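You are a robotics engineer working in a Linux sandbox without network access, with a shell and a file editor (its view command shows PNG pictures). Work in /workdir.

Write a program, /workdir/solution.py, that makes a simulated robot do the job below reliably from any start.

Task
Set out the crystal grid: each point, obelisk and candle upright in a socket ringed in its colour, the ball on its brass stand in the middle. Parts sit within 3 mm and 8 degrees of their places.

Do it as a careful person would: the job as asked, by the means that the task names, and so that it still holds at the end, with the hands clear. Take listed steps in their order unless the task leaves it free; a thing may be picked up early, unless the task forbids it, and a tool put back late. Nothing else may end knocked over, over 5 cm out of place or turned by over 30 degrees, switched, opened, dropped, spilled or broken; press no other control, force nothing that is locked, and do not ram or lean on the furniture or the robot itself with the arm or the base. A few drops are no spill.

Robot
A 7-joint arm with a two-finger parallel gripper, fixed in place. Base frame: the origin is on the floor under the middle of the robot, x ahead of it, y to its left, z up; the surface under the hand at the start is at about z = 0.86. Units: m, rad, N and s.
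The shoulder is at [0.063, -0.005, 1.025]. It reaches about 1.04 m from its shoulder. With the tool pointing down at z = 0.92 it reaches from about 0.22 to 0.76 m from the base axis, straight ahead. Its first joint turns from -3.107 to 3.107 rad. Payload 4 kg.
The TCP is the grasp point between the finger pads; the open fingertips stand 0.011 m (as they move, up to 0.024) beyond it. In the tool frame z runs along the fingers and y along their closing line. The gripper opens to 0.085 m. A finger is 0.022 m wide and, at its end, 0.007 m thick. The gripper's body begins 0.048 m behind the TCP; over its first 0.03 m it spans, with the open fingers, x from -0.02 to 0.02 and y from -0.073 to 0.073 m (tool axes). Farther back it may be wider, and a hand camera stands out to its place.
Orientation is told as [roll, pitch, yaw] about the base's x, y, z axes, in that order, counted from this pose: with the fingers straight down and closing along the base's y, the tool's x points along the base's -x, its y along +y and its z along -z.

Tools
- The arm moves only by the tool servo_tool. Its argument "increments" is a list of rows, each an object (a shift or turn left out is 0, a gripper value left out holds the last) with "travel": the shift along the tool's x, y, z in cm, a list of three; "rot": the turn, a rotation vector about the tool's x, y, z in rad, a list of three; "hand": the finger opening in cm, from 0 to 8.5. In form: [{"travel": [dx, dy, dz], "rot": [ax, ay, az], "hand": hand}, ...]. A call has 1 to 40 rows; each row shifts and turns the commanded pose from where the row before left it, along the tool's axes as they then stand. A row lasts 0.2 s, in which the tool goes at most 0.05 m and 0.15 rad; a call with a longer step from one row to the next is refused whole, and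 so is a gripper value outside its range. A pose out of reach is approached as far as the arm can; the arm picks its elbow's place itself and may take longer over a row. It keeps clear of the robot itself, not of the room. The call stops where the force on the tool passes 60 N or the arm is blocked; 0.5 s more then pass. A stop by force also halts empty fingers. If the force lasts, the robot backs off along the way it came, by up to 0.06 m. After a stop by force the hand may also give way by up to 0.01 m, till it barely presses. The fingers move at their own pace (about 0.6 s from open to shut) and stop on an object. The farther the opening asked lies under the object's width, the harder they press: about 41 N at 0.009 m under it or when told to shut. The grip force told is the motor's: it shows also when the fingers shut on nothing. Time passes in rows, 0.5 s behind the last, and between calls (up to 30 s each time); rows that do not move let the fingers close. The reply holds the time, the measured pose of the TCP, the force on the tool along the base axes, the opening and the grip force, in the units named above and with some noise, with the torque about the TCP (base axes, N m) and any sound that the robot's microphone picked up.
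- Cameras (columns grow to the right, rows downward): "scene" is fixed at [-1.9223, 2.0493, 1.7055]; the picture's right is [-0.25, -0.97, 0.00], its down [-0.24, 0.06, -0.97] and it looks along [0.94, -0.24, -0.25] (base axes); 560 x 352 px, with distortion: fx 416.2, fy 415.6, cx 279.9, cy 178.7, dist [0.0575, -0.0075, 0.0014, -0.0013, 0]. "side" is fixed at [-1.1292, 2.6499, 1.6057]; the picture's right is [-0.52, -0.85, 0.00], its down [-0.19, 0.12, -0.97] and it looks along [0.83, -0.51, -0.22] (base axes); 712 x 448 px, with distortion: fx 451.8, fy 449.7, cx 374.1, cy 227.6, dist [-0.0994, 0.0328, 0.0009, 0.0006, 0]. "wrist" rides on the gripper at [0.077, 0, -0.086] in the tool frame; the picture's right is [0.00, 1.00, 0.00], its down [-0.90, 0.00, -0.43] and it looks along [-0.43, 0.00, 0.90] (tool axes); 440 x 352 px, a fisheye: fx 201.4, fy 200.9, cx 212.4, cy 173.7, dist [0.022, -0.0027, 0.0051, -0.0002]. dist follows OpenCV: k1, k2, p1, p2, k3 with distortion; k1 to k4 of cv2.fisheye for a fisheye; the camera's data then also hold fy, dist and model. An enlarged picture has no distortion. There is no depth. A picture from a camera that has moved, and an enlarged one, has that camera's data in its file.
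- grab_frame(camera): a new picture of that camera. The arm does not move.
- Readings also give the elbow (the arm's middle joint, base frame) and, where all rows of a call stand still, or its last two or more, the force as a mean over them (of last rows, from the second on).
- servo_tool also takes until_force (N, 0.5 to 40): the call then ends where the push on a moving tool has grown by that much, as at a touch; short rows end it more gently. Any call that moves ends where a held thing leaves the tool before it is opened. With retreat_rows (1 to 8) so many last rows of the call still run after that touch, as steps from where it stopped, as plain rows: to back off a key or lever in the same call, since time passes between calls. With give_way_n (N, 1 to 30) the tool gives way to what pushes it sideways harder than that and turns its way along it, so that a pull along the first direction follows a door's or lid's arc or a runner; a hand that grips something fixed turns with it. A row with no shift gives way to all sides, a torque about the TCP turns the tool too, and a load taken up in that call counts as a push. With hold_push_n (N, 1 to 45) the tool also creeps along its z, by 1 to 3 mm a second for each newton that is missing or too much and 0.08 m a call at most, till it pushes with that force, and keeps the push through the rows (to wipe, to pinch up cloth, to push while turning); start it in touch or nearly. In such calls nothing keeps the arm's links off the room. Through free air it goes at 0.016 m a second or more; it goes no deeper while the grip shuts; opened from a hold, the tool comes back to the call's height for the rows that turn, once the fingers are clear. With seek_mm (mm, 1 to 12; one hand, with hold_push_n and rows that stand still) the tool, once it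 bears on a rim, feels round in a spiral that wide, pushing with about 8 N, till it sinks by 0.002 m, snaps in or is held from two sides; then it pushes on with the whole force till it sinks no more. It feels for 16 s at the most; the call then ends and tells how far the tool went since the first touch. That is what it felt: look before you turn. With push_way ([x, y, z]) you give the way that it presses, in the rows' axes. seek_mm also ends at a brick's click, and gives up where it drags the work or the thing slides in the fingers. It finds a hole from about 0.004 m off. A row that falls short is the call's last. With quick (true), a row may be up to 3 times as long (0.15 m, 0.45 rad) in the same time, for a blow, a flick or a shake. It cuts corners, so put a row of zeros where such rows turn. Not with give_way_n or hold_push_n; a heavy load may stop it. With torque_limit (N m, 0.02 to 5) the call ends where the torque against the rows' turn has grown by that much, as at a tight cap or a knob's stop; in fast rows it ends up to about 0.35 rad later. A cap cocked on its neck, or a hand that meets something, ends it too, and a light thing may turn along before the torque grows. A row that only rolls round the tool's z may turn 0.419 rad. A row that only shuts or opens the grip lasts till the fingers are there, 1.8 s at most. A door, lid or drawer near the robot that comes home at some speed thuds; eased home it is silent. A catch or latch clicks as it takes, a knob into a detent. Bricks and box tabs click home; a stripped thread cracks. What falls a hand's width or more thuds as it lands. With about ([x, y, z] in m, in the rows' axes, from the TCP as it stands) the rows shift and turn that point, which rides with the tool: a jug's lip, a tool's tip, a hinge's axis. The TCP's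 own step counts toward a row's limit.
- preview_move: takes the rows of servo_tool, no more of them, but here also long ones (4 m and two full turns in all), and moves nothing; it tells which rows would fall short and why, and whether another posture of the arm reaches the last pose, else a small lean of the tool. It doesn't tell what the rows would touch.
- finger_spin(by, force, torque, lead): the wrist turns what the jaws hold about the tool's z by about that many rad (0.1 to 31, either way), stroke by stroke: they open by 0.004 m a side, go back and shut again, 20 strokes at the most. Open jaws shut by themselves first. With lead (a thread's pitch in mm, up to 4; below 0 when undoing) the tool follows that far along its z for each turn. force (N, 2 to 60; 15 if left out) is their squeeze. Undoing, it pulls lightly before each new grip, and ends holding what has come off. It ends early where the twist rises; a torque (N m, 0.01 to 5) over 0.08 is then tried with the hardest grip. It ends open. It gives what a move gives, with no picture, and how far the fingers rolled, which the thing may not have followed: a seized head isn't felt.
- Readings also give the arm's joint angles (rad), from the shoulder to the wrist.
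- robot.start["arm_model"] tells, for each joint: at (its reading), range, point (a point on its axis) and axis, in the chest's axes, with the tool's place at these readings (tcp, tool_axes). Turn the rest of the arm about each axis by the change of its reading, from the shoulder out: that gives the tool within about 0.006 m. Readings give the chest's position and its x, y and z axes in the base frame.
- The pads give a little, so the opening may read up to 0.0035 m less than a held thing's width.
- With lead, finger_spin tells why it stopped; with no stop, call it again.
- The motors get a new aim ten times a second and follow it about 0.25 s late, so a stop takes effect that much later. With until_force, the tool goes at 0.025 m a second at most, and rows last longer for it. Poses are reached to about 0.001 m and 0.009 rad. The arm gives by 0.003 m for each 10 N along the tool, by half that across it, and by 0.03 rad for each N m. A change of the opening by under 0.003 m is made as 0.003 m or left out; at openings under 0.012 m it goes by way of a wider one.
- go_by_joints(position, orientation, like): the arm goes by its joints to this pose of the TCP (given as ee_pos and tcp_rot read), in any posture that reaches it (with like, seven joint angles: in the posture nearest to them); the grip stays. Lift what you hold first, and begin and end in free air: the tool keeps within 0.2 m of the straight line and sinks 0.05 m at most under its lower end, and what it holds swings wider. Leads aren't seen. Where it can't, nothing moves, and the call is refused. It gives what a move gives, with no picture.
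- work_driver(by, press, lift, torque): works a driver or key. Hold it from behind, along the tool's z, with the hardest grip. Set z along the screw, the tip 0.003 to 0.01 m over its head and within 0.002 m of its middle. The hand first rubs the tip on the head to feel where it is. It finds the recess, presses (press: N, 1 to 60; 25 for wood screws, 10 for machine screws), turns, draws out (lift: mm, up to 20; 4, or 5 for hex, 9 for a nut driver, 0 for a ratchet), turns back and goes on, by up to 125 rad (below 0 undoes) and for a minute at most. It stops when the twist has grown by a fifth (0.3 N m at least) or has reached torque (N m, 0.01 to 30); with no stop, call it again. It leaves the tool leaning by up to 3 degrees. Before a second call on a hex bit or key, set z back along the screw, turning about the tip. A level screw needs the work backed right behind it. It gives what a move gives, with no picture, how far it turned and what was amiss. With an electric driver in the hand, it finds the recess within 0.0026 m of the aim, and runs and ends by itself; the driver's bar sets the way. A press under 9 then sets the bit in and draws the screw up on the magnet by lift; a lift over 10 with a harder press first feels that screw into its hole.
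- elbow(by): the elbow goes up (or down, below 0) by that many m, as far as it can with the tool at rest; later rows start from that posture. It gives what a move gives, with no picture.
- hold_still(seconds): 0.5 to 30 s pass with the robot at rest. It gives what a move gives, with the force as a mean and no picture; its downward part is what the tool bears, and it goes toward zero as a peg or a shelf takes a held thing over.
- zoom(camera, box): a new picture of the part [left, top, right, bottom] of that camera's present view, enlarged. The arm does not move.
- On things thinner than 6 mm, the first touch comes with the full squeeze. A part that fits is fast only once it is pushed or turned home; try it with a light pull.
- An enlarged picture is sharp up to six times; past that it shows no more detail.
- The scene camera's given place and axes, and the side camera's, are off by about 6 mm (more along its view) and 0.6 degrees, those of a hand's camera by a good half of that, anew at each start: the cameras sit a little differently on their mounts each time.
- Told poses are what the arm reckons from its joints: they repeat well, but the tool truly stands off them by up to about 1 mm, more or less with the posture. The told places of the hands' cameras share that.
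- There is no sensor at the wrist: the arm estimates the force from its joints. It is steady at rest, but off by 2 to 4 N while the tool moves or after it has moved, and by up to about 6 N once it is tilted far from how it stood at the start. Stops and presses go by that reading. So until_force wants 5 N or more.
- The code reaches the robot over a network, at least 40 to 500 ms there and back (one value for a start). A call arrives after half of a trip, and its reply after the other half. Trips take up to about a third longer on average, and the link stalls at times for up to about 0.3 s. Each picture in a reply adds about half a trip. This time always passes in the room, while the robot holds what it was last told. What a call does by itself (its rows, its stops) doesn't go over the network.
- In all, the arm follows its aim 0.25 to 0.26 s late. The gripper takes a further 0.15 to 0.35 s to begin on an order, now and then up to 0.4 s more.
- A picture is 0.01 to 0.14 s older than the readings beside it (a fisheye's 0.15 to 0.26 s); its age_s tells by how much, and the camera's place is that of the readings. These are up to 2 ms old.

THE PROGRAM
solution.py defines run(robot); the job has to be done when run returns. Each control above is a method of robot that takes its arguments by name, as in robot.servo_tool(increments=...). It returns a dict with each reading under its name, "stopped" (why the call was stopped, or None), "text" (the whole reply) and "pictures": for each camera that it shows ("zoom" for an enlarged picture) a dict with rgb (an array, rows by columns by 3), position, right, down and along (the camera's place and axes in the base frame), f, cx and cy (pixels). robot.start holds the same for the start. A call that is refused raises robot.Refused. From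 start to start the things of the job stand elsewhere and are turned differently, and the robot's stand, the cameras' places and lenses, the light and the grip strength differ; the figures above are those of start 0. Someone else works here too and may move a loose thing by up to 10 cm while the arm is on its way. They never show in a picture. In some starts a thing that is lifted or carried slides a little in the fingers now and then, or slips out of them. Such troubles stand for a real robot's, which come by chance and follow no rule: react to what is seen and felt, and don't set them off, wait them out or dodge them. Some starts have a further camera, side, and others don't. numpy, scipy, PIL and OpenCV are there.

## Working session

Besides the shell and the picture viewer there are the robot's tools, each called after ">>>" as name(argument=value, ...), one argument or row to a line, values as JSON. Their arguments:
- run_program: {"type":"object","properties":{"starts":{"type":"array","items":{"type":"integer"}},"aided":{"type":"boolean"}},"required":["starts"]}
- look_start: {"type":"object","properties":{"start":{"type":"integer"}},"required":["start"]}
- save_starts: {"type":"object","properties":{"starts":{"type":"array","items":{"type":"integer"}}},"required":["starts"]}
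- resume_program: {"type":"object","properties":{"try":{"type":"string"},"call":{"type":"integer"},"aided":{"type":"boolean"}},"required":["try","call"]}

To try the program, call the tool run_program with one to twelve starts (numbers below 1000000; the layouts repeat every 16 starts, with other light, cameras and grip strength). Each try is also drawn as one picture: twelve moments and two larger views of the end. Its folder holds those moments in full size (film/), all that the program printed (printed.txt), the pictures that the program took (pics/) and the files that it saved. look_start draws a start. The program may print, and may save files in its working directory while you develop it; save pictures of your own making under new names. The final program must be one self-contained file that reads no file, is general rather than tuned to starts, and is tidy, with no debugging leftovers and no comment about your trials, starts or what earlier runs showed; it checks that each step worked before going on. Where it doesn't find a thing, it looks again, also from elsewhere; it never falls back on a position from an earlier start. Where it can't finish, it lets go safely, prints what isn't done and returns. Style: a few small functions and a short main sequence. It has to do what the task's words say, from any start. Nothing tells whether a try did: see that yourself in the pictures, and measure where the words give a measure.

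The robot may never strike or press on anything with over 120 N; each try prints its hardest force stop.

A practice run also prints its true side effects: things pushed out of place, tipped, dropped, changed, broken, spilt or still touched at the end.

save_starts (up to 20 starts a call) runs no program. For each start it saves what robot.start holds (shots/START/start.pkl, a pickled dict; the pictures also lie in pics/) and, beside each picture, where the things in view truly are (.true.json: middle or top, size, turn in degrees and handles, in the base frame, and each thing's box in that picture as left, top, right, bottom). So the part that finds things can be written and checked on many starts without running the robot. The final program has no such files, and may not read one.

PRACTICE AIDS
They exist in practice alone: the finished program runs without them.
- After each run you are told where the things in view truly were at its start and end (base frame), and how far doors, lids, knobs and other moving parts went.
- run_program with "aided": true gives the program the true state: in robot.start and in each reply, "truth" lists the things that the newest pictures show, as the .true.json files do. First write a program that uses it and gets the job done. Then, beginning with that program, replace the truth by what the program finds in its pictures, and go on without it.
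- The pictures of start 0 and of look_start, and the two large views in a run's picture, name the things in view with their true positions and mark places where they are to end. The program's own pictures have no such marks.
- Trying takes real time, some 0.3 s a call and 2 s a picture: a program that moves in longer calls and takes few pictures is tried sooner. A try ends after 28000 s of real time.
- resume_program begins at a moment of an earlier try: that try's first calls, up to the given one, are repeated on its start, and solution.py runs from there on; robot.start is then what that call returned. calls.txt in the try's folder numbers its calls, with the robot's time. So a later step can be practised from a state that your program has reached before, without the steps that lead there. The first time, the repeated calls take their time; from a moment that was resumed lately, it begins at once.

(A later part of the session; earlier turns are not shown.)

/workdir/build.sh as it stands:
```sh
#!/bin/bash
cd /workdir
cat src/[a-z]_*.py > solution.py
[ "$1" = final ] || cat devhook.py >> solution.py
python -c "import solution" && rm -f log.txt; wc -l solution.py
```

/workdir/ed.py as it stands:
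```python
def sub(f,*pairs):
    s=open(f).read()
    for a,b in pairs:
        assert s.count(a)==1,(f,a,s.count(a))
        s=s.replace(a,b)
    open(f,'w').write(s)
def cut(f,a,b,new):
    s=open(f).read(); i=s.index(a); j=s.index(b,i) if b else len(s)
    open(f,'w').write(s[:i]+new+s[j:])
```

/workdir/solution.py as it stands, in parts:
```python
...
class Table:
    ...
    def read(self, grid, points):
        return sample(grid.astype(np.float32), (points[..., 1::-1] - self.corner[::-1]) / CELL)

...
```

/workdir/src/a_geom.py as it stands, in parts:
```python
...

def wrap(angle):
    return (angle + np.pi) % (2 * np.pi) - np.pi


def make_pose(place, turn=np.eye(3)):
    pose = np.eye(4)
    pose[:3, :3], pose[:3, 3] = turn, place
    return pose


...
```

>>> run_program(
  starts=[120,121,122,123,124,125,126,127],
)

```text
start 120: the program ran to its end; ended at 608 s after 308 calls; force stops 0; side effects: none; picture: runs/027_start120/film.png
truly, at the start (base frame, m): amethyst point middle [0.637, 0.303, 0.89], turned 26.0 degrees; rose quartz point middle [0.755, -0.041, 0.89], turned 141.0 degrees; citrine point middle [0.706, 0.368, 0.89], turned 43.0 degrees; aventurine point middle [0.658, -0.209, 0.89], turned 144.0 degrees; sodalite point middle [0.687, 0.217, 0.89], turned -6.0 degrees; jasper point middle [0.468, -0.21, 0.89], turned 112.0 degrees; agate obelisk middle [0.604, -0.329, 0.883], turned 3.0 degrees; spell candle middle [0.575, 0.27, 0.891], turned 63.0 degrees; agate obelisk middle [0.528, 0.214, 0.883], turned -9.0 degrees; spell candle middle [0.472, -0.157, 0.891], turned 23.0 degrees; agate obelisk middle [0.623, 0.224, 0.883], turned -48.0 degrees; spell candle middle [0.532, -0.127, 0.891], turned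 136.0 degrees; ball stand middle [0.591, -0.203, 0.876], turned -51.0 degrees; crystal ball middle [0.546, -0.341, 0.878], turned -47.0 degrees; grid board middle [0.583, 0.042, 0.87], turned -89.0 degrees
truly, at the end (base frame, m): amethyst point middle [0.634, 0.043, 0.9], turned 1.0 degrees; rose quartz point middle [0.608, 0.087, 0.9], turned -179.0 degrees; citrine point middle [0.556, 0.087, 0.9], turned 61.0 degrees; aventurine point middle [0.53, 0.041, 0.9], turned -180.0 degrees; sodalite point middle [0.557, -0.003, 0.9], turned -119.0 degrees; jasper point middle [0.61, -0.002, 0.9], turned -120.0 degrees; agate obelisk middle [0.634, 0.134, 0.893], turned 61.0 degrees; spell candle middle [0.529, 0.131, 0.901], turned -10.0 degrees; agate obelisk middle [0.637, -0.047, 0.893], turned -149.0 degrees; spell candle middle [0.532, -0.048, 0.901], turned 114.0 degrees; agate obelisk middle [0.479, 0.041, 0.893], turned -179.0 degrees; spell candle middle [0.687, 0.043, 0.901], turned 167.0 degrees; ball stand middle [0.583, 0.042, 0.887], turned 40.0 degrees; crystal ball middle [0.583, 0.042, 0.918], turned 12.0 degrees; grid board middle [0.583, 0.042, 0.87], turned -89.0 degrees; stand block middle [0.625, -0.142, 0.867], turned -89.0 degrees
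truly, parts that move: cauldron handle turns from 0 (shut) to 207 (open) degrees: -0 at the start, -0 to -0 on the way, -0 at the end
The crystal grid is set out.

start 121: the program ran to its end; ended at 574 s after 322 calls; force stops 0; side effects: none; picture: runs/027_start121/film.png
truly, at the start (base frame, m): amethyst point middle [0.514, 0.348, 0.89], turned -166.0 degrees; rose quartz point middle [0.547, -0.359, 0.89], turned 157.0 degrees; citrine point middle [0.514, 0.244, 0.89], turned 106.0 degrees; aventurine point middle [0.536, -0.248, 0.89], turned 165.0 degrees; sodalite point middle [0.612, 0.313, 0.89], turned -53.0 degrees; jasper point middle [0.445, -0.32, 0.89], turned -130.0 degrees; agate obelisk middle [0.792, -0.035, 0.883], turned -24.0 degrees; spell candle middle [0.67, 0.355, 0.891], turned 159.0 degrees; agate obelisk middle [0.6, 0.226, 0.883], turned 102.0 degrees; spell candle middle [0.576, -0.292, 0.891], turned 69.0 degrees; agate obelisk middle [0.692, 0.281, 0.883], turned -88.0 degrees; spell candle middle [0.582, -0.212, 0.891], turned 172.0 degrees; ball stand middle [0.454, -0.163, 0.876], turned 137.0 degrees; crystal ball middle [0.486, -0.249, 0.878], turned 10.0 degrees; cork ring middle [0.54, -0.189, 0.864], turned -93.0 degrees; stand block middle [0.624, -0.123, 0.867], turned -93.0 degrees
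truly, at the end (base frame, m): amethyst point middle [0.644, 0.062, 0.9], turned 178.0 degrees; rose quartz point middle [0.62, 0.107, 0.9], turned 57.0 degrees; citrine point middle [0.569, 0.109, 0.9], turned 117.0 degrees; aventurine point middle [0.541, 0.066, 0.9], turned 178.0 degrees; sodalite point middle [0.565, 0.02, 0.9], turned -123.0 degrees; jasper point middle [0.616, 0.017, 0.9], turned 178.0 degrees; agate obelisk middle [0.489, 0.068, 0.893], turned -3.0 degrees; spell candle middle [0.696, 0.059, 0.901], turned 130.0 degrees; agate obelisk middle [0.641, -0.029, 0.893], turned 28.0 degrees; spell candle middle [0.537, -0.024, 0.901], turned 126.0 degrees; agate obelisk middle [0.649, 0.152, 0.893], turned -32.0 degrees; spell candle middle [0.544, 0.156, 0.901], turned 170.0 degrees; ball stand middle [0.592, 0.064, 0.887], turned 179.0 degrees; crystal ball middle [0.592, 0.064, 0.918], turned 37.0 degrees; grid board middle [0.592, 0.064, 0.87], turned -93.0 degrees; stand block middle [0.624, -0.123, 0.867], turned -93.0 degrees
truly, parts that move: cauldron handle turns from 0 (shut) to 207 (open) degrees: -0 at the start, -0 to -0 on the way, -0 at the end
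jasper point: stopped in row 5: the held thing left the tool; the commanded pose is now the measured one
The crystal grid is set out.

start 122: the program ran to its end; ended at 576 s after 304 calls; force stops 0; side effects: none; picture: runs/027_start122/film.png
truly, at the start (base frame, m): amethyst point middle [0.632, 0.416, 0.89], turned -30.0 degrees; rose quartz point middle [0.768, -0.123, 0.89], turned 134.0 degrees; citrine point middle [0.66, 0.281, 0.89], turned -77.0 degrees; aventurine point middle [0.65, -0.285, 0.89], turned -48.0 degrees; sodalite point middle [0.607, 0.32, 0.89], turned -139.0 degrees; jasper point middle [0.613, -0.338, 0.89], turned 103.0 degrees; agate obelisk middle [0.569, -0.118, 0.883], turned -81.0 degrees; spell candle middle [0.814, 0.186, 0.891], turned -167.0 degrees; agate obelisk middle [0.565, 0.393, 0.883], turned 11.0 degrees; spell candle middle [0.571, -0.162, 0.891], turned -160.0 degrees; agate obelisk middle [0.505, 0.319, 0.883], turned -64.0 degrees; spell candle middle [0.584, -0.289, 0.891], turned 142.0 degrees; ball stand middle [0.633, -0.093, 0.876], turned -23.0 degrees; crystal ball middle [0.749, -0.201, 0.878], turned -26.0 degrees; cork ring middle [0.63, -0.171, 0.864], turned -87.0 degrees; grid board middle [0.656, 0.086, 0.87], turned -87.0 degrees
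truly, at the end (base frame, m): amethyst point middle [0.708, 0.089, 0.9], turned -57.0 degrees; rose quartz point middle [0.679, 0.132, 0.9], turned 123.0 degrees; citrine point middle [0.628, 0.13, 0.9], turned -117.0 degrees; aventurine point middle [0.604, 0.084, 0.9], turned -57.0 degrees; sodalite point middle [0.633, 0.04, 0.9], turned -177.0 degrees; jasper point middle [0.684, 0.043, 0.9], turned 63.0 degrees; agate obelisk middle [0.713, -0.001, 0.893], turned -57.0 degrees; spell candle middle [0.76, 0.092, 0.901], turned -180.0 degrees; agate obelisk middle [0.704, 0.179, 0.893], turned 63.0 degrees; spell candle middle [0.609, -0.007, 0.901], turned -97.0 degrees; agate obelisk middle [0.552, 0.081, 0.893], turned -87.0 degrees; spell candle middle [0.6, 0.173, 0.901], turned 130.0 degrees; ball stand middle [0.656, 0.086, 0.887], turned 10.0 degrees; crystal ball middle [0.656, 0.086, 0.918], turned -8.0 degrees; grid board middle [0.656, 0.086, 0.87], turned -87.0 degrees; stand block middle [0.706, -0.097, 0.867], turned -87.0 degrees
truly, parts that move: cauldron handle turns from 0 (shut) to 207 (open) degrees: -0 at the start, -0 to -0 on the way, -0 at the end
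The crystal grid is set out.

start 123: the program ran to its end; ended at 774 s after 385 calls; force stops 0; side effects: none; picture: runs/027_start123/film.png
truly, at the start (base frame, m): amethyst point middle [0.642, 0.406, 0.89], turned 0.0 degrees; rose quartz point middle [0.666, -0.214, 0.89], turned -136.0 degrees; citrine point middle [0.604, 0.36, 0.89], turned -80.0 degrees; aventurine point middle [0.682, -0.287, 0.89], turned 90.0 degrees; sodalite point middle [0.492, 0.33, 0.89], turned 122.0 degrees; jasper point middle [0.588, -0.34, 0.89], turned -169.0 degrees; agate obelisk middle [0.526, -0.336, 0.883], turned 129.0 degrees; spell candle middle [0.566, 0.308, 0.891], turned 38.0 degrees; agate obelisk middle [0.706, 0.304, 0.883], turned 19.0 degrees; spell candle middle [0.567, -0.111, 0.891], turned 24.0 degrees; agate obelisk middle [0.491, 0.387, 0.883], turned 12.0 degrees; spell candle middle [0.737, -0.106, 0.891], turned 178.0 degrees; ball stand middle [0.504, -0.12, 0.876], turned -103.0 degrees; crystal ball middle [0.542, -0.24, 0.878], turned -140.0 degrees; cork ring middle [0.602, -0.179, 0.864], turned -85.0 degrees; stand block middle [0.675, -0.103, 0.867], turned -85.0 degrees
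truly, at the end (base frame, m): amethyst point middle [0.671, 0.082, 0.9], turned -175.0 degrees; rose quartz point middle [0.642, 0.126, 0.9], turned -115.0 degrees; citrine point middle [0.59, 0.121, 0.9], turned -115.0 degrees; aventurine point middle [0.568, 0.074, 0.9], turned 125.0 degrees; sodalite point middle [0.598, 0.032, 0.9], turned 4.0 degrees; jasper point middle [0.65, 0.036, 0.9], turned 5.0 degrees; agate obelisk middle [0.664, 0.173, 0.893], turned 155.0 degrees; spell candle middle [0.576, -0.016, 0.901], turned 58.0 degrees; agate obelisk middle [0.68, -0.008, 0.893], turned -55.0 degrees; spell candle middle [0.56, 0.164, 0.901], turned 0.0 degrees; agate obelisk middle [0.517, 0.069, 0.893], turned 5.0 degrees; spell candle middle [0.724, 0.087, 0.901], turned -162.0 degrees; ball stand middle [0.62, 0.078, 0.887], turned -54.0 degrees; crystal ball middle [0.62, 0.078, 0.918], turned -90.0 degrees; grid board middle [0.62, 0.078, 0.87], turned -85.0 degrees; stand block middle [0.675, -0.103, 0.867], turned -85.0 degrees
truly, parts that move: cauldron handle turns from 0 (shut) to 207 (open) degrees: -0 at the start, -0 to -0 on the way, -0 at the end
amethyst point: stopped in row 5: the held thing left the tool; the commanded pose is now the measured one
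jasper point: stopped in row 5: the held thing left the tool; the commanded pose is now the measured one
The crystal grid is set out.

start 124: the program ran to its end; ended at 786 s after 406 calls; force stops 0; side effects: none; picture: runs/027_start124/film.png
truly, at the start (base frame, m): amethyst point middle [0.658, -0.207, 0.89], turned 142.0 degrees; rose quartz point middle [0.227, -0.648, 0.89], turned -105.0 degrees; citrine point middle [0.59, -0.412, 0.89], turned -73.0 degrees; aventurine point middle [0.217, -0.487, 0.89], turned 59.0 degrees; sodalite point middle [0.527, -0.15, 0.89], turned -20.0 degrees; jasper point middle [0.175, -0.621, 0.89], turned 124.0 degrees; agate obelisk middle [0.213, -0.433, 0.883], turned 149.0 degrees; spell candle middle [0.618, -0.097, 0.891], turned -86.0 degrees; agate obelisk middle [0.481, -0.229, 0.883], turned -9.0 degrees; spell candle middle [0.197, -0.573, 0.891], turned -132.0 degrees; agate obelisk middle [0.446, -0.133, 0.883], turned -156.0 degrees; spell candle middle [0.01, -0.565, 0.891], turned -45.0 degrees; ball stand middle [0.264, -0.6, 0.876], turned 175.0 degrees; crystal ball middle [0.077, -0.531, 0.878], turned 4.0 degrees; cork ring middle [0.164, -0.519, 0.864], turned -133.0 degrees; stand block middle [0.27, -0.523, 0.867], turned -133.0 degrees
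truly, at the end (base frame, m): amethyst point middle [0.404, -0.396, 0.9], turned 136.0 degrees; rose quartz point middle [0.417, -0.345, 0.9], turned -104.0 degrees; citrine point middle [0.379, -0.309, 0.9], turned -44.0 degrees; aventurine point middle [0.329, -0.324, 0.9], turned 136.0 degrees; sodalite point middle [0.317, -0.375, 0.9], turned -103.0 degrees; jasper point middle [0.355, -0.411, 0.9], turned -163.0 degrees; agate obelisk middle [0.292, -0.289, 0.893], turned 136.0 degrees; spell candle middle [0.443, -0.431, 0.901], turned -85.0 degrees; agate obelisk middle [0.467, -0.331, 0.893], turned 16.0 degrees; spell candle middle [0.391, -0.259, 0.901], turned -115.0 degrees; agate obelisk middle [0.343, -0.462, 0.893], turned 77.0 degrees; spell candle middle [0.267, -0.389, 0.901], turned -22.0 degrees; ball stand middle [0.367, -0.36, 0.887], turned -97.0 degrees; crystal ball middle [0.367, -0.36, 0.918], turned -40.0 degrees; grid board middle [0.367, -0.36, 0.87], turned -134.0 degrees; black salt jar lid middle [0.39, -0.614, 0.942], turned -145.0 degrees
truly, parts that move: cauldron handle turns from 0 (shut) to 207 (open) degrees: -0 at the start, -0 to -0 on the way, -0 at the end
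rose quartz point: stopped in row 5: the held thing left the tool; the commanded pose is now the measured one
sodalite point: stopped in row 5: the held thing left the tool; the commanded pose is now the measured one
stand: stopped in row 38: the held thing left the tool; the commanded pose is now the measured one
The crystal grid is set out.

start 125: the program ran to its end; ended at 798 s after 350 calls; force stops 0; side effects: none; picture: runs/027_start125/film.png
truly, at the start (base frame, m): amethyst point middle [0.547, 0.207, 0.89], turned 145.0 degrees; rose quartz point middle [0.564, -0.344, 0.89], turned 10.0 degrees; citrine point middle [0.483, 0.375, 0.89], turned 141.0 degrees; aventurine point middle [0.436, -0.383, 0.89], turned 34.0 degrees; sodalite point middle [0.493, 0.18, 0.89], turned 66.0 degrees; jasper point middle [0.755, -0.051, 0.89], turned 139.0 degrees; agate obelisk middle [0.466, -0.243, 0.883], turned 177.0 degrees; spell candle middle [0.712, 0.235, 0.891], turned 146.0 degrees; agate obelisk middle [0.567, 0.304, 0.883], turned 101.0 degrees; spell candle middle [0.465, -0.296, 0.891], turned 2.0 degrees; agate obelisk middle [0.537, 0.259, 0.883], turned -115.0 degrees; spell candle middle [0.525, -0.202, 0.891], turned 67.0 degrees; ball stand middle [0.474, -0.202, 0.876], turned -12.0 degrees; crystal ball middle [0.583, -0.26, 0.878], turned -160.0 degrees; cork ring middle [0.528, -0.263, 0.864], turned -93.0 degrees
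truly, at the end (base frame, m): amethyst point middle [0.634, -0.013, 0.9], turned 117.0 degrees; rose quartz point middle [0.609, 0.034, 0.9], turned -3.0 degrees; citrine point middle [0.557, 0.036, 0.9], turned 117.0 degrees; aventurine point middle [0.53, -0.007, 0.9], turned 57.0 degrees; sodalite point middle [0.553, -0.054, 0.9], turned -3.0 degrees; jasper point middle [0.605, -0.056, 0.9], turned 178.0 degrees; agate obelisk middle [0.638, 0.078, 0.893], turned -33.0 degrees; spell candle middle [0.525, -0.098, 0.901], turned 174.0 degrees; agate obelisk middle [0.629, -0.103, 0.893], turned 117.0 degrees; spell candle middle [0.685, -0.016, 0.901], turned 27.0 degrees; agate obelisk middle [0.478, -0.005, 0.893], turned 177.0 degrees; spell candle middle [0.534, 0.083, 0.901], turned 34.0 degrees; crystal ball middle [0.581, -0.011, 0.918], turned -178.0 degrees; grid board middle [0.581, -0.01, 0.87], turned -93.0 degrees; stand block middle [0.612, -0.197, 0.867], turned -93.0 degrees; black salt jar lid middle [0.762, -0.19, 0.942], turned -104.0 degrees
truly, parts that move: cauldron handle turns from 0 (shut) to 207 (open) degrees: -0 at the start, -0 to -0 on the way, -0 at the end
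obelisk: stopped in row 18: the held thing left the tool; the commanded pose is now the measured one
obelisk: it is not where it was
The crystal grid is set out.

start 126: the program ran to its end; ended at 616 s after 321 calls; force stops 0; side effects: none; picture: runs/027_start126/film.png
truly, at the start (base frame, m): amethyst point middle [0.51, 0.514, 0.89], turned 5.0 degrees; rose quartz point middle [0.546, 0.037, 0.89], turned -173.0 degrees; citrine point middle [0.466, 0.546, 0.89], turned -43.0 degrees; aventurine point middle [0.595, -0.011, 0.89], turned -21.0 degrees; sodalite point middle [0.454, 0.478, 0.89], turned 34.0 degrees; jasper point middle [0.589, -0.126, 0.89], turned 5.0 degrees; agate obelisk middle [0.483, -0.167, 0.883], turned -166.0 degrees; spell candle middle [0.453, 0.431, 0.891], turned -50.0 degrees; agate obelisk middle [0.409, 0.4, 0.883], turned 17.0 degrees; spell candle middle [0.763, 0.172, 0.891], turned 166.0 degrees; agate obelisk middle [0.623, 0.571, 0.883], turned -65.0 degrees; spell candle middle [0.456, 0.028, 0.891], turned -34.0 degrees; ball stand middle [0.552, -0.07, 0.876], turned -6.0 degrees; grid board middle [0.548, 0.242, 0.87], turned -82.0 degrees
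truly, at the end (base frame, m): amethyst point middle [0.6, 0.249, 0.9], turned -53.0 degrees; rose quartz point middle [0.568, 0.291, 0.9], turned 128.0 degrees; citrine point middle [0.516, 0.284, 0.9], turned -52.0 degrees; aventurine point middle [0.496, 0.235, 0.9], turned 8.0 degrees; sodalite point middle [0.528, 0.194, 0.9], turned -52.0 degrees; jasper point middle [0.579, 0.201, 0.9], turned 7.0 degrees; agate obelisk middle [0.611, 0.16, 0.893], turned 38.0 degrees; spell candle middle [0.651, 0.256, 0.901], turned -87.0 degrees; agate obelisk middle [0.588, 0.338, 0.893], turned 68.0 degrees; spell candle middle [0.484, 0.325, 0.901], turned -112.0 degrees; agate obelisk middle [0.445, 0.229, 0.893], turned -83.0 degrees; spell candle middle [0.508, 0.146, 0.901], turned 18.0 degrees; crystal ball middle [0.549, 0.242, 0.918], turned 93.0 degrees; grid board middle [0.548, 0.242, 0.87], turned -82.0 degrees; stand block middle [0.612, 0.064, 0.867], turned -82.0 degrees; cork ring middle [0.542, -0.016, 0.864], turned -82.0 degrees
truly, parts that move: cauldron handle turns from 0 (shut) to 207 (open) degrees: -0 at the start, -0 to -0 on the way, -0 at the end
obelisk: stopped in row 4: the held thing left the tool; the commanded pose is now the measured one
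The crystal grid is set out.

start 127: the program ran to its end; ended at 620 s after 301 calls; force stops 0; side effects: none; picture: runs/027_start127/film.png
truly, at the start (base frame, m): amethyst point middle [0.538, 0.219, 0.89], turned 180.0 degrees; rose quartz point middle [0.731, -0.206, 0.89], turned -158.0 degrees; citrine point middle [0.668, 0.285, 0.89], turned 96.0 degrees; aventurine point middle [0.546, -0.131, 0.89], turned 29.0 degrees; sodalite point middle [0.676, 0.36, 0.89], turned -71.0 degrees; jasper point middle [0.674, -0.238, 0.89], turned 49.0 degrees; agate obelisk middle [0.503, -0.19, 0.883], turned -110.0 degrees; spell candle middle [0.575, 0.386, 0.891], turned 159.0 degrees; spell candle middle [0.598, -0.36, 0.891], turned -7.0 degrees; agate obelisk middle [0.673, 0.216, 0.883], turned -44.0 degrees; spell candle middle [0.52, -0.241, 0.891], turned -128.0 degrees; ball stand middle [0.569, -0.266, 0.876], turned 72.0 degrees; crystal ball middle [0.654, -0.318, 0.878], turned -117.0 degrees; grid board middle [0.65, 0.047, 0.87], turned -92.0 degrees; cork ring middle [0.6, -0.206, 0.864], turned -92.0 degrees
truly, at the end (base frame, m): amethyst point middle [0.702, 0.045, 0.9], turned 178.0 degrees; rose quartz point middle [0.679, 0.091, 0.9], turned 177.0 degrees; citrine point middle [0.626, 0.093, 0.9], turned 118.0 degrees; aventurine point middle [0.599, 0.049, 0.9], turned 58.0 degrees; sodalite point middle [0.622, 0.003, 0.9], turned -2.0 degrees; jasper point middle [0.675, 0.001, 0.9], turned 118.0 degrees; agate obelisk middle [0.699, -0.045, 0.893], turned -152.0 degrees; spell candle middle [0.754, 0.043, 0.901], turned 113.0 degrees; agate obelisk middle [0.547, 0.052, 0.893], turned 178.0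 degrees; spell candle middle [0.602, 0.139, 0.901], turned -129.0 degrees; agate obelisk middle [0.706, 0.135, 0.893], turned -32.0 degrees; spell candle middle [0.595, -0.041, 0.901], turned -56.0 degrees; ball stand middle [0.65, 0.048, 0.887], turned 174.0 degrees; crystal ball middle [0.65, 0.048, 0.918], turned -59.0 degrees; grid board middle [0.651, 0.047, 0.87], turned -92.0 degrees; stand block middle [0.683, -0.139, 0.867], turned -92.0 degrees
truly, parts that move: cauldron handle turns from 0 (shut) to 207 (open) degrees: -0 at the start, -0 to -0 on the way, -0 at the end
The crystal grid is set out.
```

```bash
cd /workdir && python sm.py 027 | cut -c1-170
```

```text
027_start120 {'sight': 0.59, 'close': 0.74, 'board': 0.81, 'hold': 0.69, 'seat1': 0.72, 'seat3': 0.33}
027_start121 {'sight': 0.6, 'close': 0.81, 'board': 0.79, 'hold': 0.7, 'seat1': 0.72, 'seat3': 0.38}
     #158 jasp insert stopped in row 5: the held thing left the tool; the commanded pose is now
     #169 sight 0.5 jasp [ 438. -318. 885.] 0.69
027_start122 {'sight': 0.58, 'close': 0.74, 'board': 0.62, 'hold': 0.65, 'seat1': 0.64, 'seat3': 0.35}
     #262 cand seek [-0.0009, -0.0008, -0.0093]
027_start123 {'sight': 0.57, 'close': 0.76, 'board': 0.81, 'hold': 0.64, 'seat1': 0.68, 'seat3': 0.35}
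     #79 amet insert stopped in row 5: the held thing left the tool; the commanded pose is now
     #90 sight 0.5 amet [606. 394. 870.] 0.71 TILT 90
     #92 amet cost 15.04 w 60 tilt 15/15
     #198 jasp insert stopped in row 5: the held thing left the tool; the commanded pose is now
     #209 sight 0.5 jasp [ 549. -348. 870.] 0.69 TILT 90
     #211 jasp cost 10.72 w 60 tilt 30/30
027_start124 {'sight': 0.58, 'close': 0.66, 'board': 0.83, 'hold': 0.66, 'seat1': 0.69, 'seat3': 0.45}
     #97 rose insert stopped in row 5: the held thing left the tool; the commanded pose is now
     #108 sight 0.5 rose [ 261. -632. 871.] 0.70 TILT 90; stan [ 283. -574. 875.] 0.58 TILT 90
     #110 rose cost 13.41 w 60 tilt 15/15
     #185 soda insert stopped in row 5: the held thing left the tool; the commanded pose is now
     #196 sight 0.5 soda [ 527. -150. 886.] 0.73
     #307 cand seek [-0.001, 0.0028, 0.0001]
     #328 stan cost 11.60 w 28 tilt 40/-50
     #333 stan set_down stopped in row 38: the held thing left the tool; the commanded pose is 
     #343 sight 0.5 stan [ 579. -194. 875.] 0.62 TILT 90
     #345 stan cost 8.62 w 33 tilt 15/-15
027_start125 {'sight': 0.52, 'close': 0.69, 'board': 0.82, 'hold': 0.66, 'seat1': 0.68, 'seat3': 0.42}
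     #177 obel insert stopped in row 18: the held thing left the tool; the commanded pose is no
     #179 obel close_look it is not where it was merit 0.24
     #189 sight 0.36 obel [ 652. -136. 877.] 0.52 TILT 132
     #191 obel cost 8.33 w 20 tilt 3/43
     #324 stan seek [-0.0016, -0.0013, 0.0002]
027_start126 {'sight': 0.6, 'close': 0.78, 'board': 0.84, 'hold': 0.73, 'seat1': 0.67, 'seat3': 0.46}
     #205 obel insert stopped in row 4: the held thing left the tool; the commanded pose is now
     #216 sight 0.5 obel [ 479. -174. 879.] 0.69
     #290 stand dfoot [-0.34 0.08 4.7 ] drot [-0.06 -0.15 -0. ] fit 0.62 0.82 SLID
027_start127 {'sight': 0.6, 'close': 0.72, 'board': 0.83, 'hold': 0.68, 'seat1': 0.62, 'seat3': 0.37}
```

```bash
cd /workdir && for r in runs/0{16,17,18,19,20,21,22,23,26,27}_*; do [ -f $r/log.txt ] && ! grep -q "TEST" $r/log.txt && grep -H "left the tool\|slipped" $r/printed.txt; done | awk -F: '{print $2}' | sed 's/.* point/point/' | sort | uniq -c; ls -d runs/0{16,17,18,19,20,21,22,23,26,27}_* | wc -l; grep -l "TEST" runs/*/log.txt | wc -l; grep -H "^ball\|^candle" runs/*/printed.txt | cut -c1-120
```

```text
     18 obelisk
     30 point
      2 stand
67
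5
runs/009_start4/printed.txt:candle the fingers met something: stopped in row 4: the force on th
runs/009_start4/printed.txt:candle the fingers met something: stopped in row 4: the force on th
runs/009_start4/printed.txt:candle the fingers met something: stopped in row 4: the force on th
runs/009_start4/printed.txt:candle the fingers met something: stopped in row 4: the force on th
runs/009_start4/printed.txt:ball the board is not where it was
runs/014_start5/printed.txt:ball: there is no safe way to take it
runs/015_start12/printed.txt:candle: it sits askew in the fingers
runs/015_start12/printed.txt:candle: it sits askew in the fingers
runs/015_start12/printed.txt:candle: it sits askew in the fingers
runs/015_start12/printed.txt:candle: it sits askew in the fingers
runs/015_start12/printed.txt:candle: it is not to be seen
runs/015_start12/printed.txt:candle: it is not to be seen
runs/015_start12/printed.txt:candle: it sits askew in the fingers
runs/015_start12/printed.txt:candle: it sits askew in the fingers
runs/015_start12/printed.txt:candle: it is not to be seen
runs/015_start12/printed.txt:candle: it is not where it was
runs/015_start12/printed.txt:candle: it is not to be seen
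runs/015_start12/printed.txt:candle: it is not to be seen
runs/015_start12/printed.txt:candle: it sits askew in the fingers
runs/015_start12/printed.txt:candle: it sits askew in the fingers
runs/015_start12/printed.txt:candle: it sits askew in the fingers
runs/015_start12/printed.txt:candle: it sits askew in the fingers
runs/015_start12/printed.txt:candle: the arm fell short
runs/015_start12/printed.txt:candle: it is not where it was
runs/015_start12/printed.txt:candle: it is not to be seen
runs/015_start12/printed.txt:candle: it is not to be seen
runs/017_start1/printed.txt:candle: TEST DROP
runs/017_start1/printed.txt:candle: TEST DROP
runs/017_start1/printed.txt:candle: TEST DROP
runs/017_start1/printed.txt:ball: TEST DROP
runs/017_start4/printed.txt:candle: TEST DROP
runs/017_start4/printed.txt:candle: TEST DROP
runs/017_start4/printed.txt:candle: TEST DROP
runs/017_start4/printed.txt:ball: TEST DROP
runs/017_start4/printed.txt:ball: the grip missed it
runs/017_start4/printed.txt:ball: it is not to be seen
runs/017_start4/printed.txt:ball: it is not to be seen
runs/017_start4/printed.txt:ball: it is not to be seen
runs/018_start2/printed.txt:candle: the board is not where it was
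runs/018_start2/printed.txt:ball: TEST DROP
runs/018_start3/printed.txt:candle: TEST DROP
runs/018_start3/printed.txt:candle: there is no safe way to take it
runs/018_start3/printed.txt:candle: TEST DROP
runs/018_start3/printed.txt:candle: it is not where it was
runs/018_start3/printed.txt:candle: the fingers met something
runs/018_start3/printed.txt:candle: the board is not where it was
runs/018_start3/printed.txt:ball: TEST DROP
runs/018_start3/printed.txt:ball: there is no safe way to take it
runs/018_start3/printed.txt:ball: there is no safe way to take it
runs/018_start6/printed.txt:candle: TEST DROP
runs/018_start6/printed.txt:candle: the board is not where it was
runs/018_start6/printed.txt:candle: TEST DROP
runs/018_start6/printed.txt:candle: it is not where it was
```

```bash
cd /workdir && ./build.sh final && python - <<'E'
import ast,re,collections
src=open('solution.py').read(); t=ast.parse(src); L=src.split('\n')
print('long',[i+1 for i,l in enumerate(L) if len(l)>120]); print('trail',[i+1 for i,l in enumerate(L) if l!=l.rstrip()])
print('3 blanks',[src[:m.start()].count('\n') for m in re.finditer(r'\n{4,}',src)])
print('few blanks',[i+1 for i,l in enumerate(L) if re.match(r'(def |class |@|# ---)',l) and not L[i-1].startswith('@') and not (L[i-1]=='' and (L[i-2]=='' or L[i-2].startswith('# ---')))])
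use=collections.Counter()
for n in ast.walk(t):
    if isinstance(n,ast.Name) and isinstance(n.ctx,ast.Load): use[n.id]+=1
    if isinstance(n,ast.Attribute) and isinstance(n.ctx,ast.Load): use[n.attr]+=1
names=set()
for n in ast.walk(t):
    if isinstance(n,(ast.FunctionDef,ast.ClassDef)): names.add(n.name)
    if isinstance(n,ast.Name) and isinstance(n.ctx,ast.Store): names.add(n.id)
    if isinstance(n,ast.Attribute) and isinstance(n.ctx,ast.Store): names.add(n.attr)
    if isinstance(n,ast.alias): names.add(n.asname or n.name)
print('unused',[n for n in names if not use[n]])
for f in ast.walk(t):
    if isinstance(f,ast.FunctionDef):
        loads={n.id for n in ast.walk(f) if isinstance(n,ast.Name) and isinstance(n.ctx,ast.Load)}
        st={n.id for n in ast.walk(f) if isinstance(n,ast.Name) and isinstance(n.ctx,ast.Store)}|{a.arg for a in f.args.args}
        if st-loads-{'_','self'}: print('unused local',f.name,st-loads-{'_'})
        if f.end_lineno-f.lineno>24: print('long fn',f.name,f.end_lineno-f.lineno)
E
grep -n -i "open(\|truth\|pickle\|debug\|trial\|start [0-9]\|earlier\|print(" solution.py
```

```text
1532 solution.py
long []
trail []
3 blanks []
few blanks []
unused ['_', 'run', '__init__', 'wrap']
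long fn refine 25
long fn grips 28
long fn insert 26
1497:            print(f"{part.name}: {trouble}")
1530:        print(f"Stopped: {trouble}")
1532:    print("Not in place: " + ", ".join(left) if left else "The crystal grid is set out.")
```

```bash
cd /workdir && python - <<'E'
from ed import *
cut('src/a_geom.py','def wrap(angle):','def make_pose(','')
E
./build.sh final && sed -n 26,46p solution.py && md5sum solution.py && cp solution.py final_v1.py
```

```text
1528 solution.py

# ---------------------------------------------------------------- geometry

def rot_z(angle):
    c, s = np.cos(angle), np.sin(angle)
    return np.array([[c, -s, 0], [s, c, 0], [0, 0, 1]])


def rot_y(angle):
    c, s = np.cos(angle), np.sin(angle)
    return np.array([[c, 0, s], [0, 1, 0], [-s, 0, c]])


def make_pose(place, turn=np.eye(3)):
    pose = np.eye(4)
    pose[:3, :3], pose[:3, 3] = turn, place
    return pose


def shifted(pose, by):
    return make_pose(pose[:3, 3] + by, pose[:3, :3])
c20d3780f1bafeb578a7ef69fd644e8f  solution.py
```

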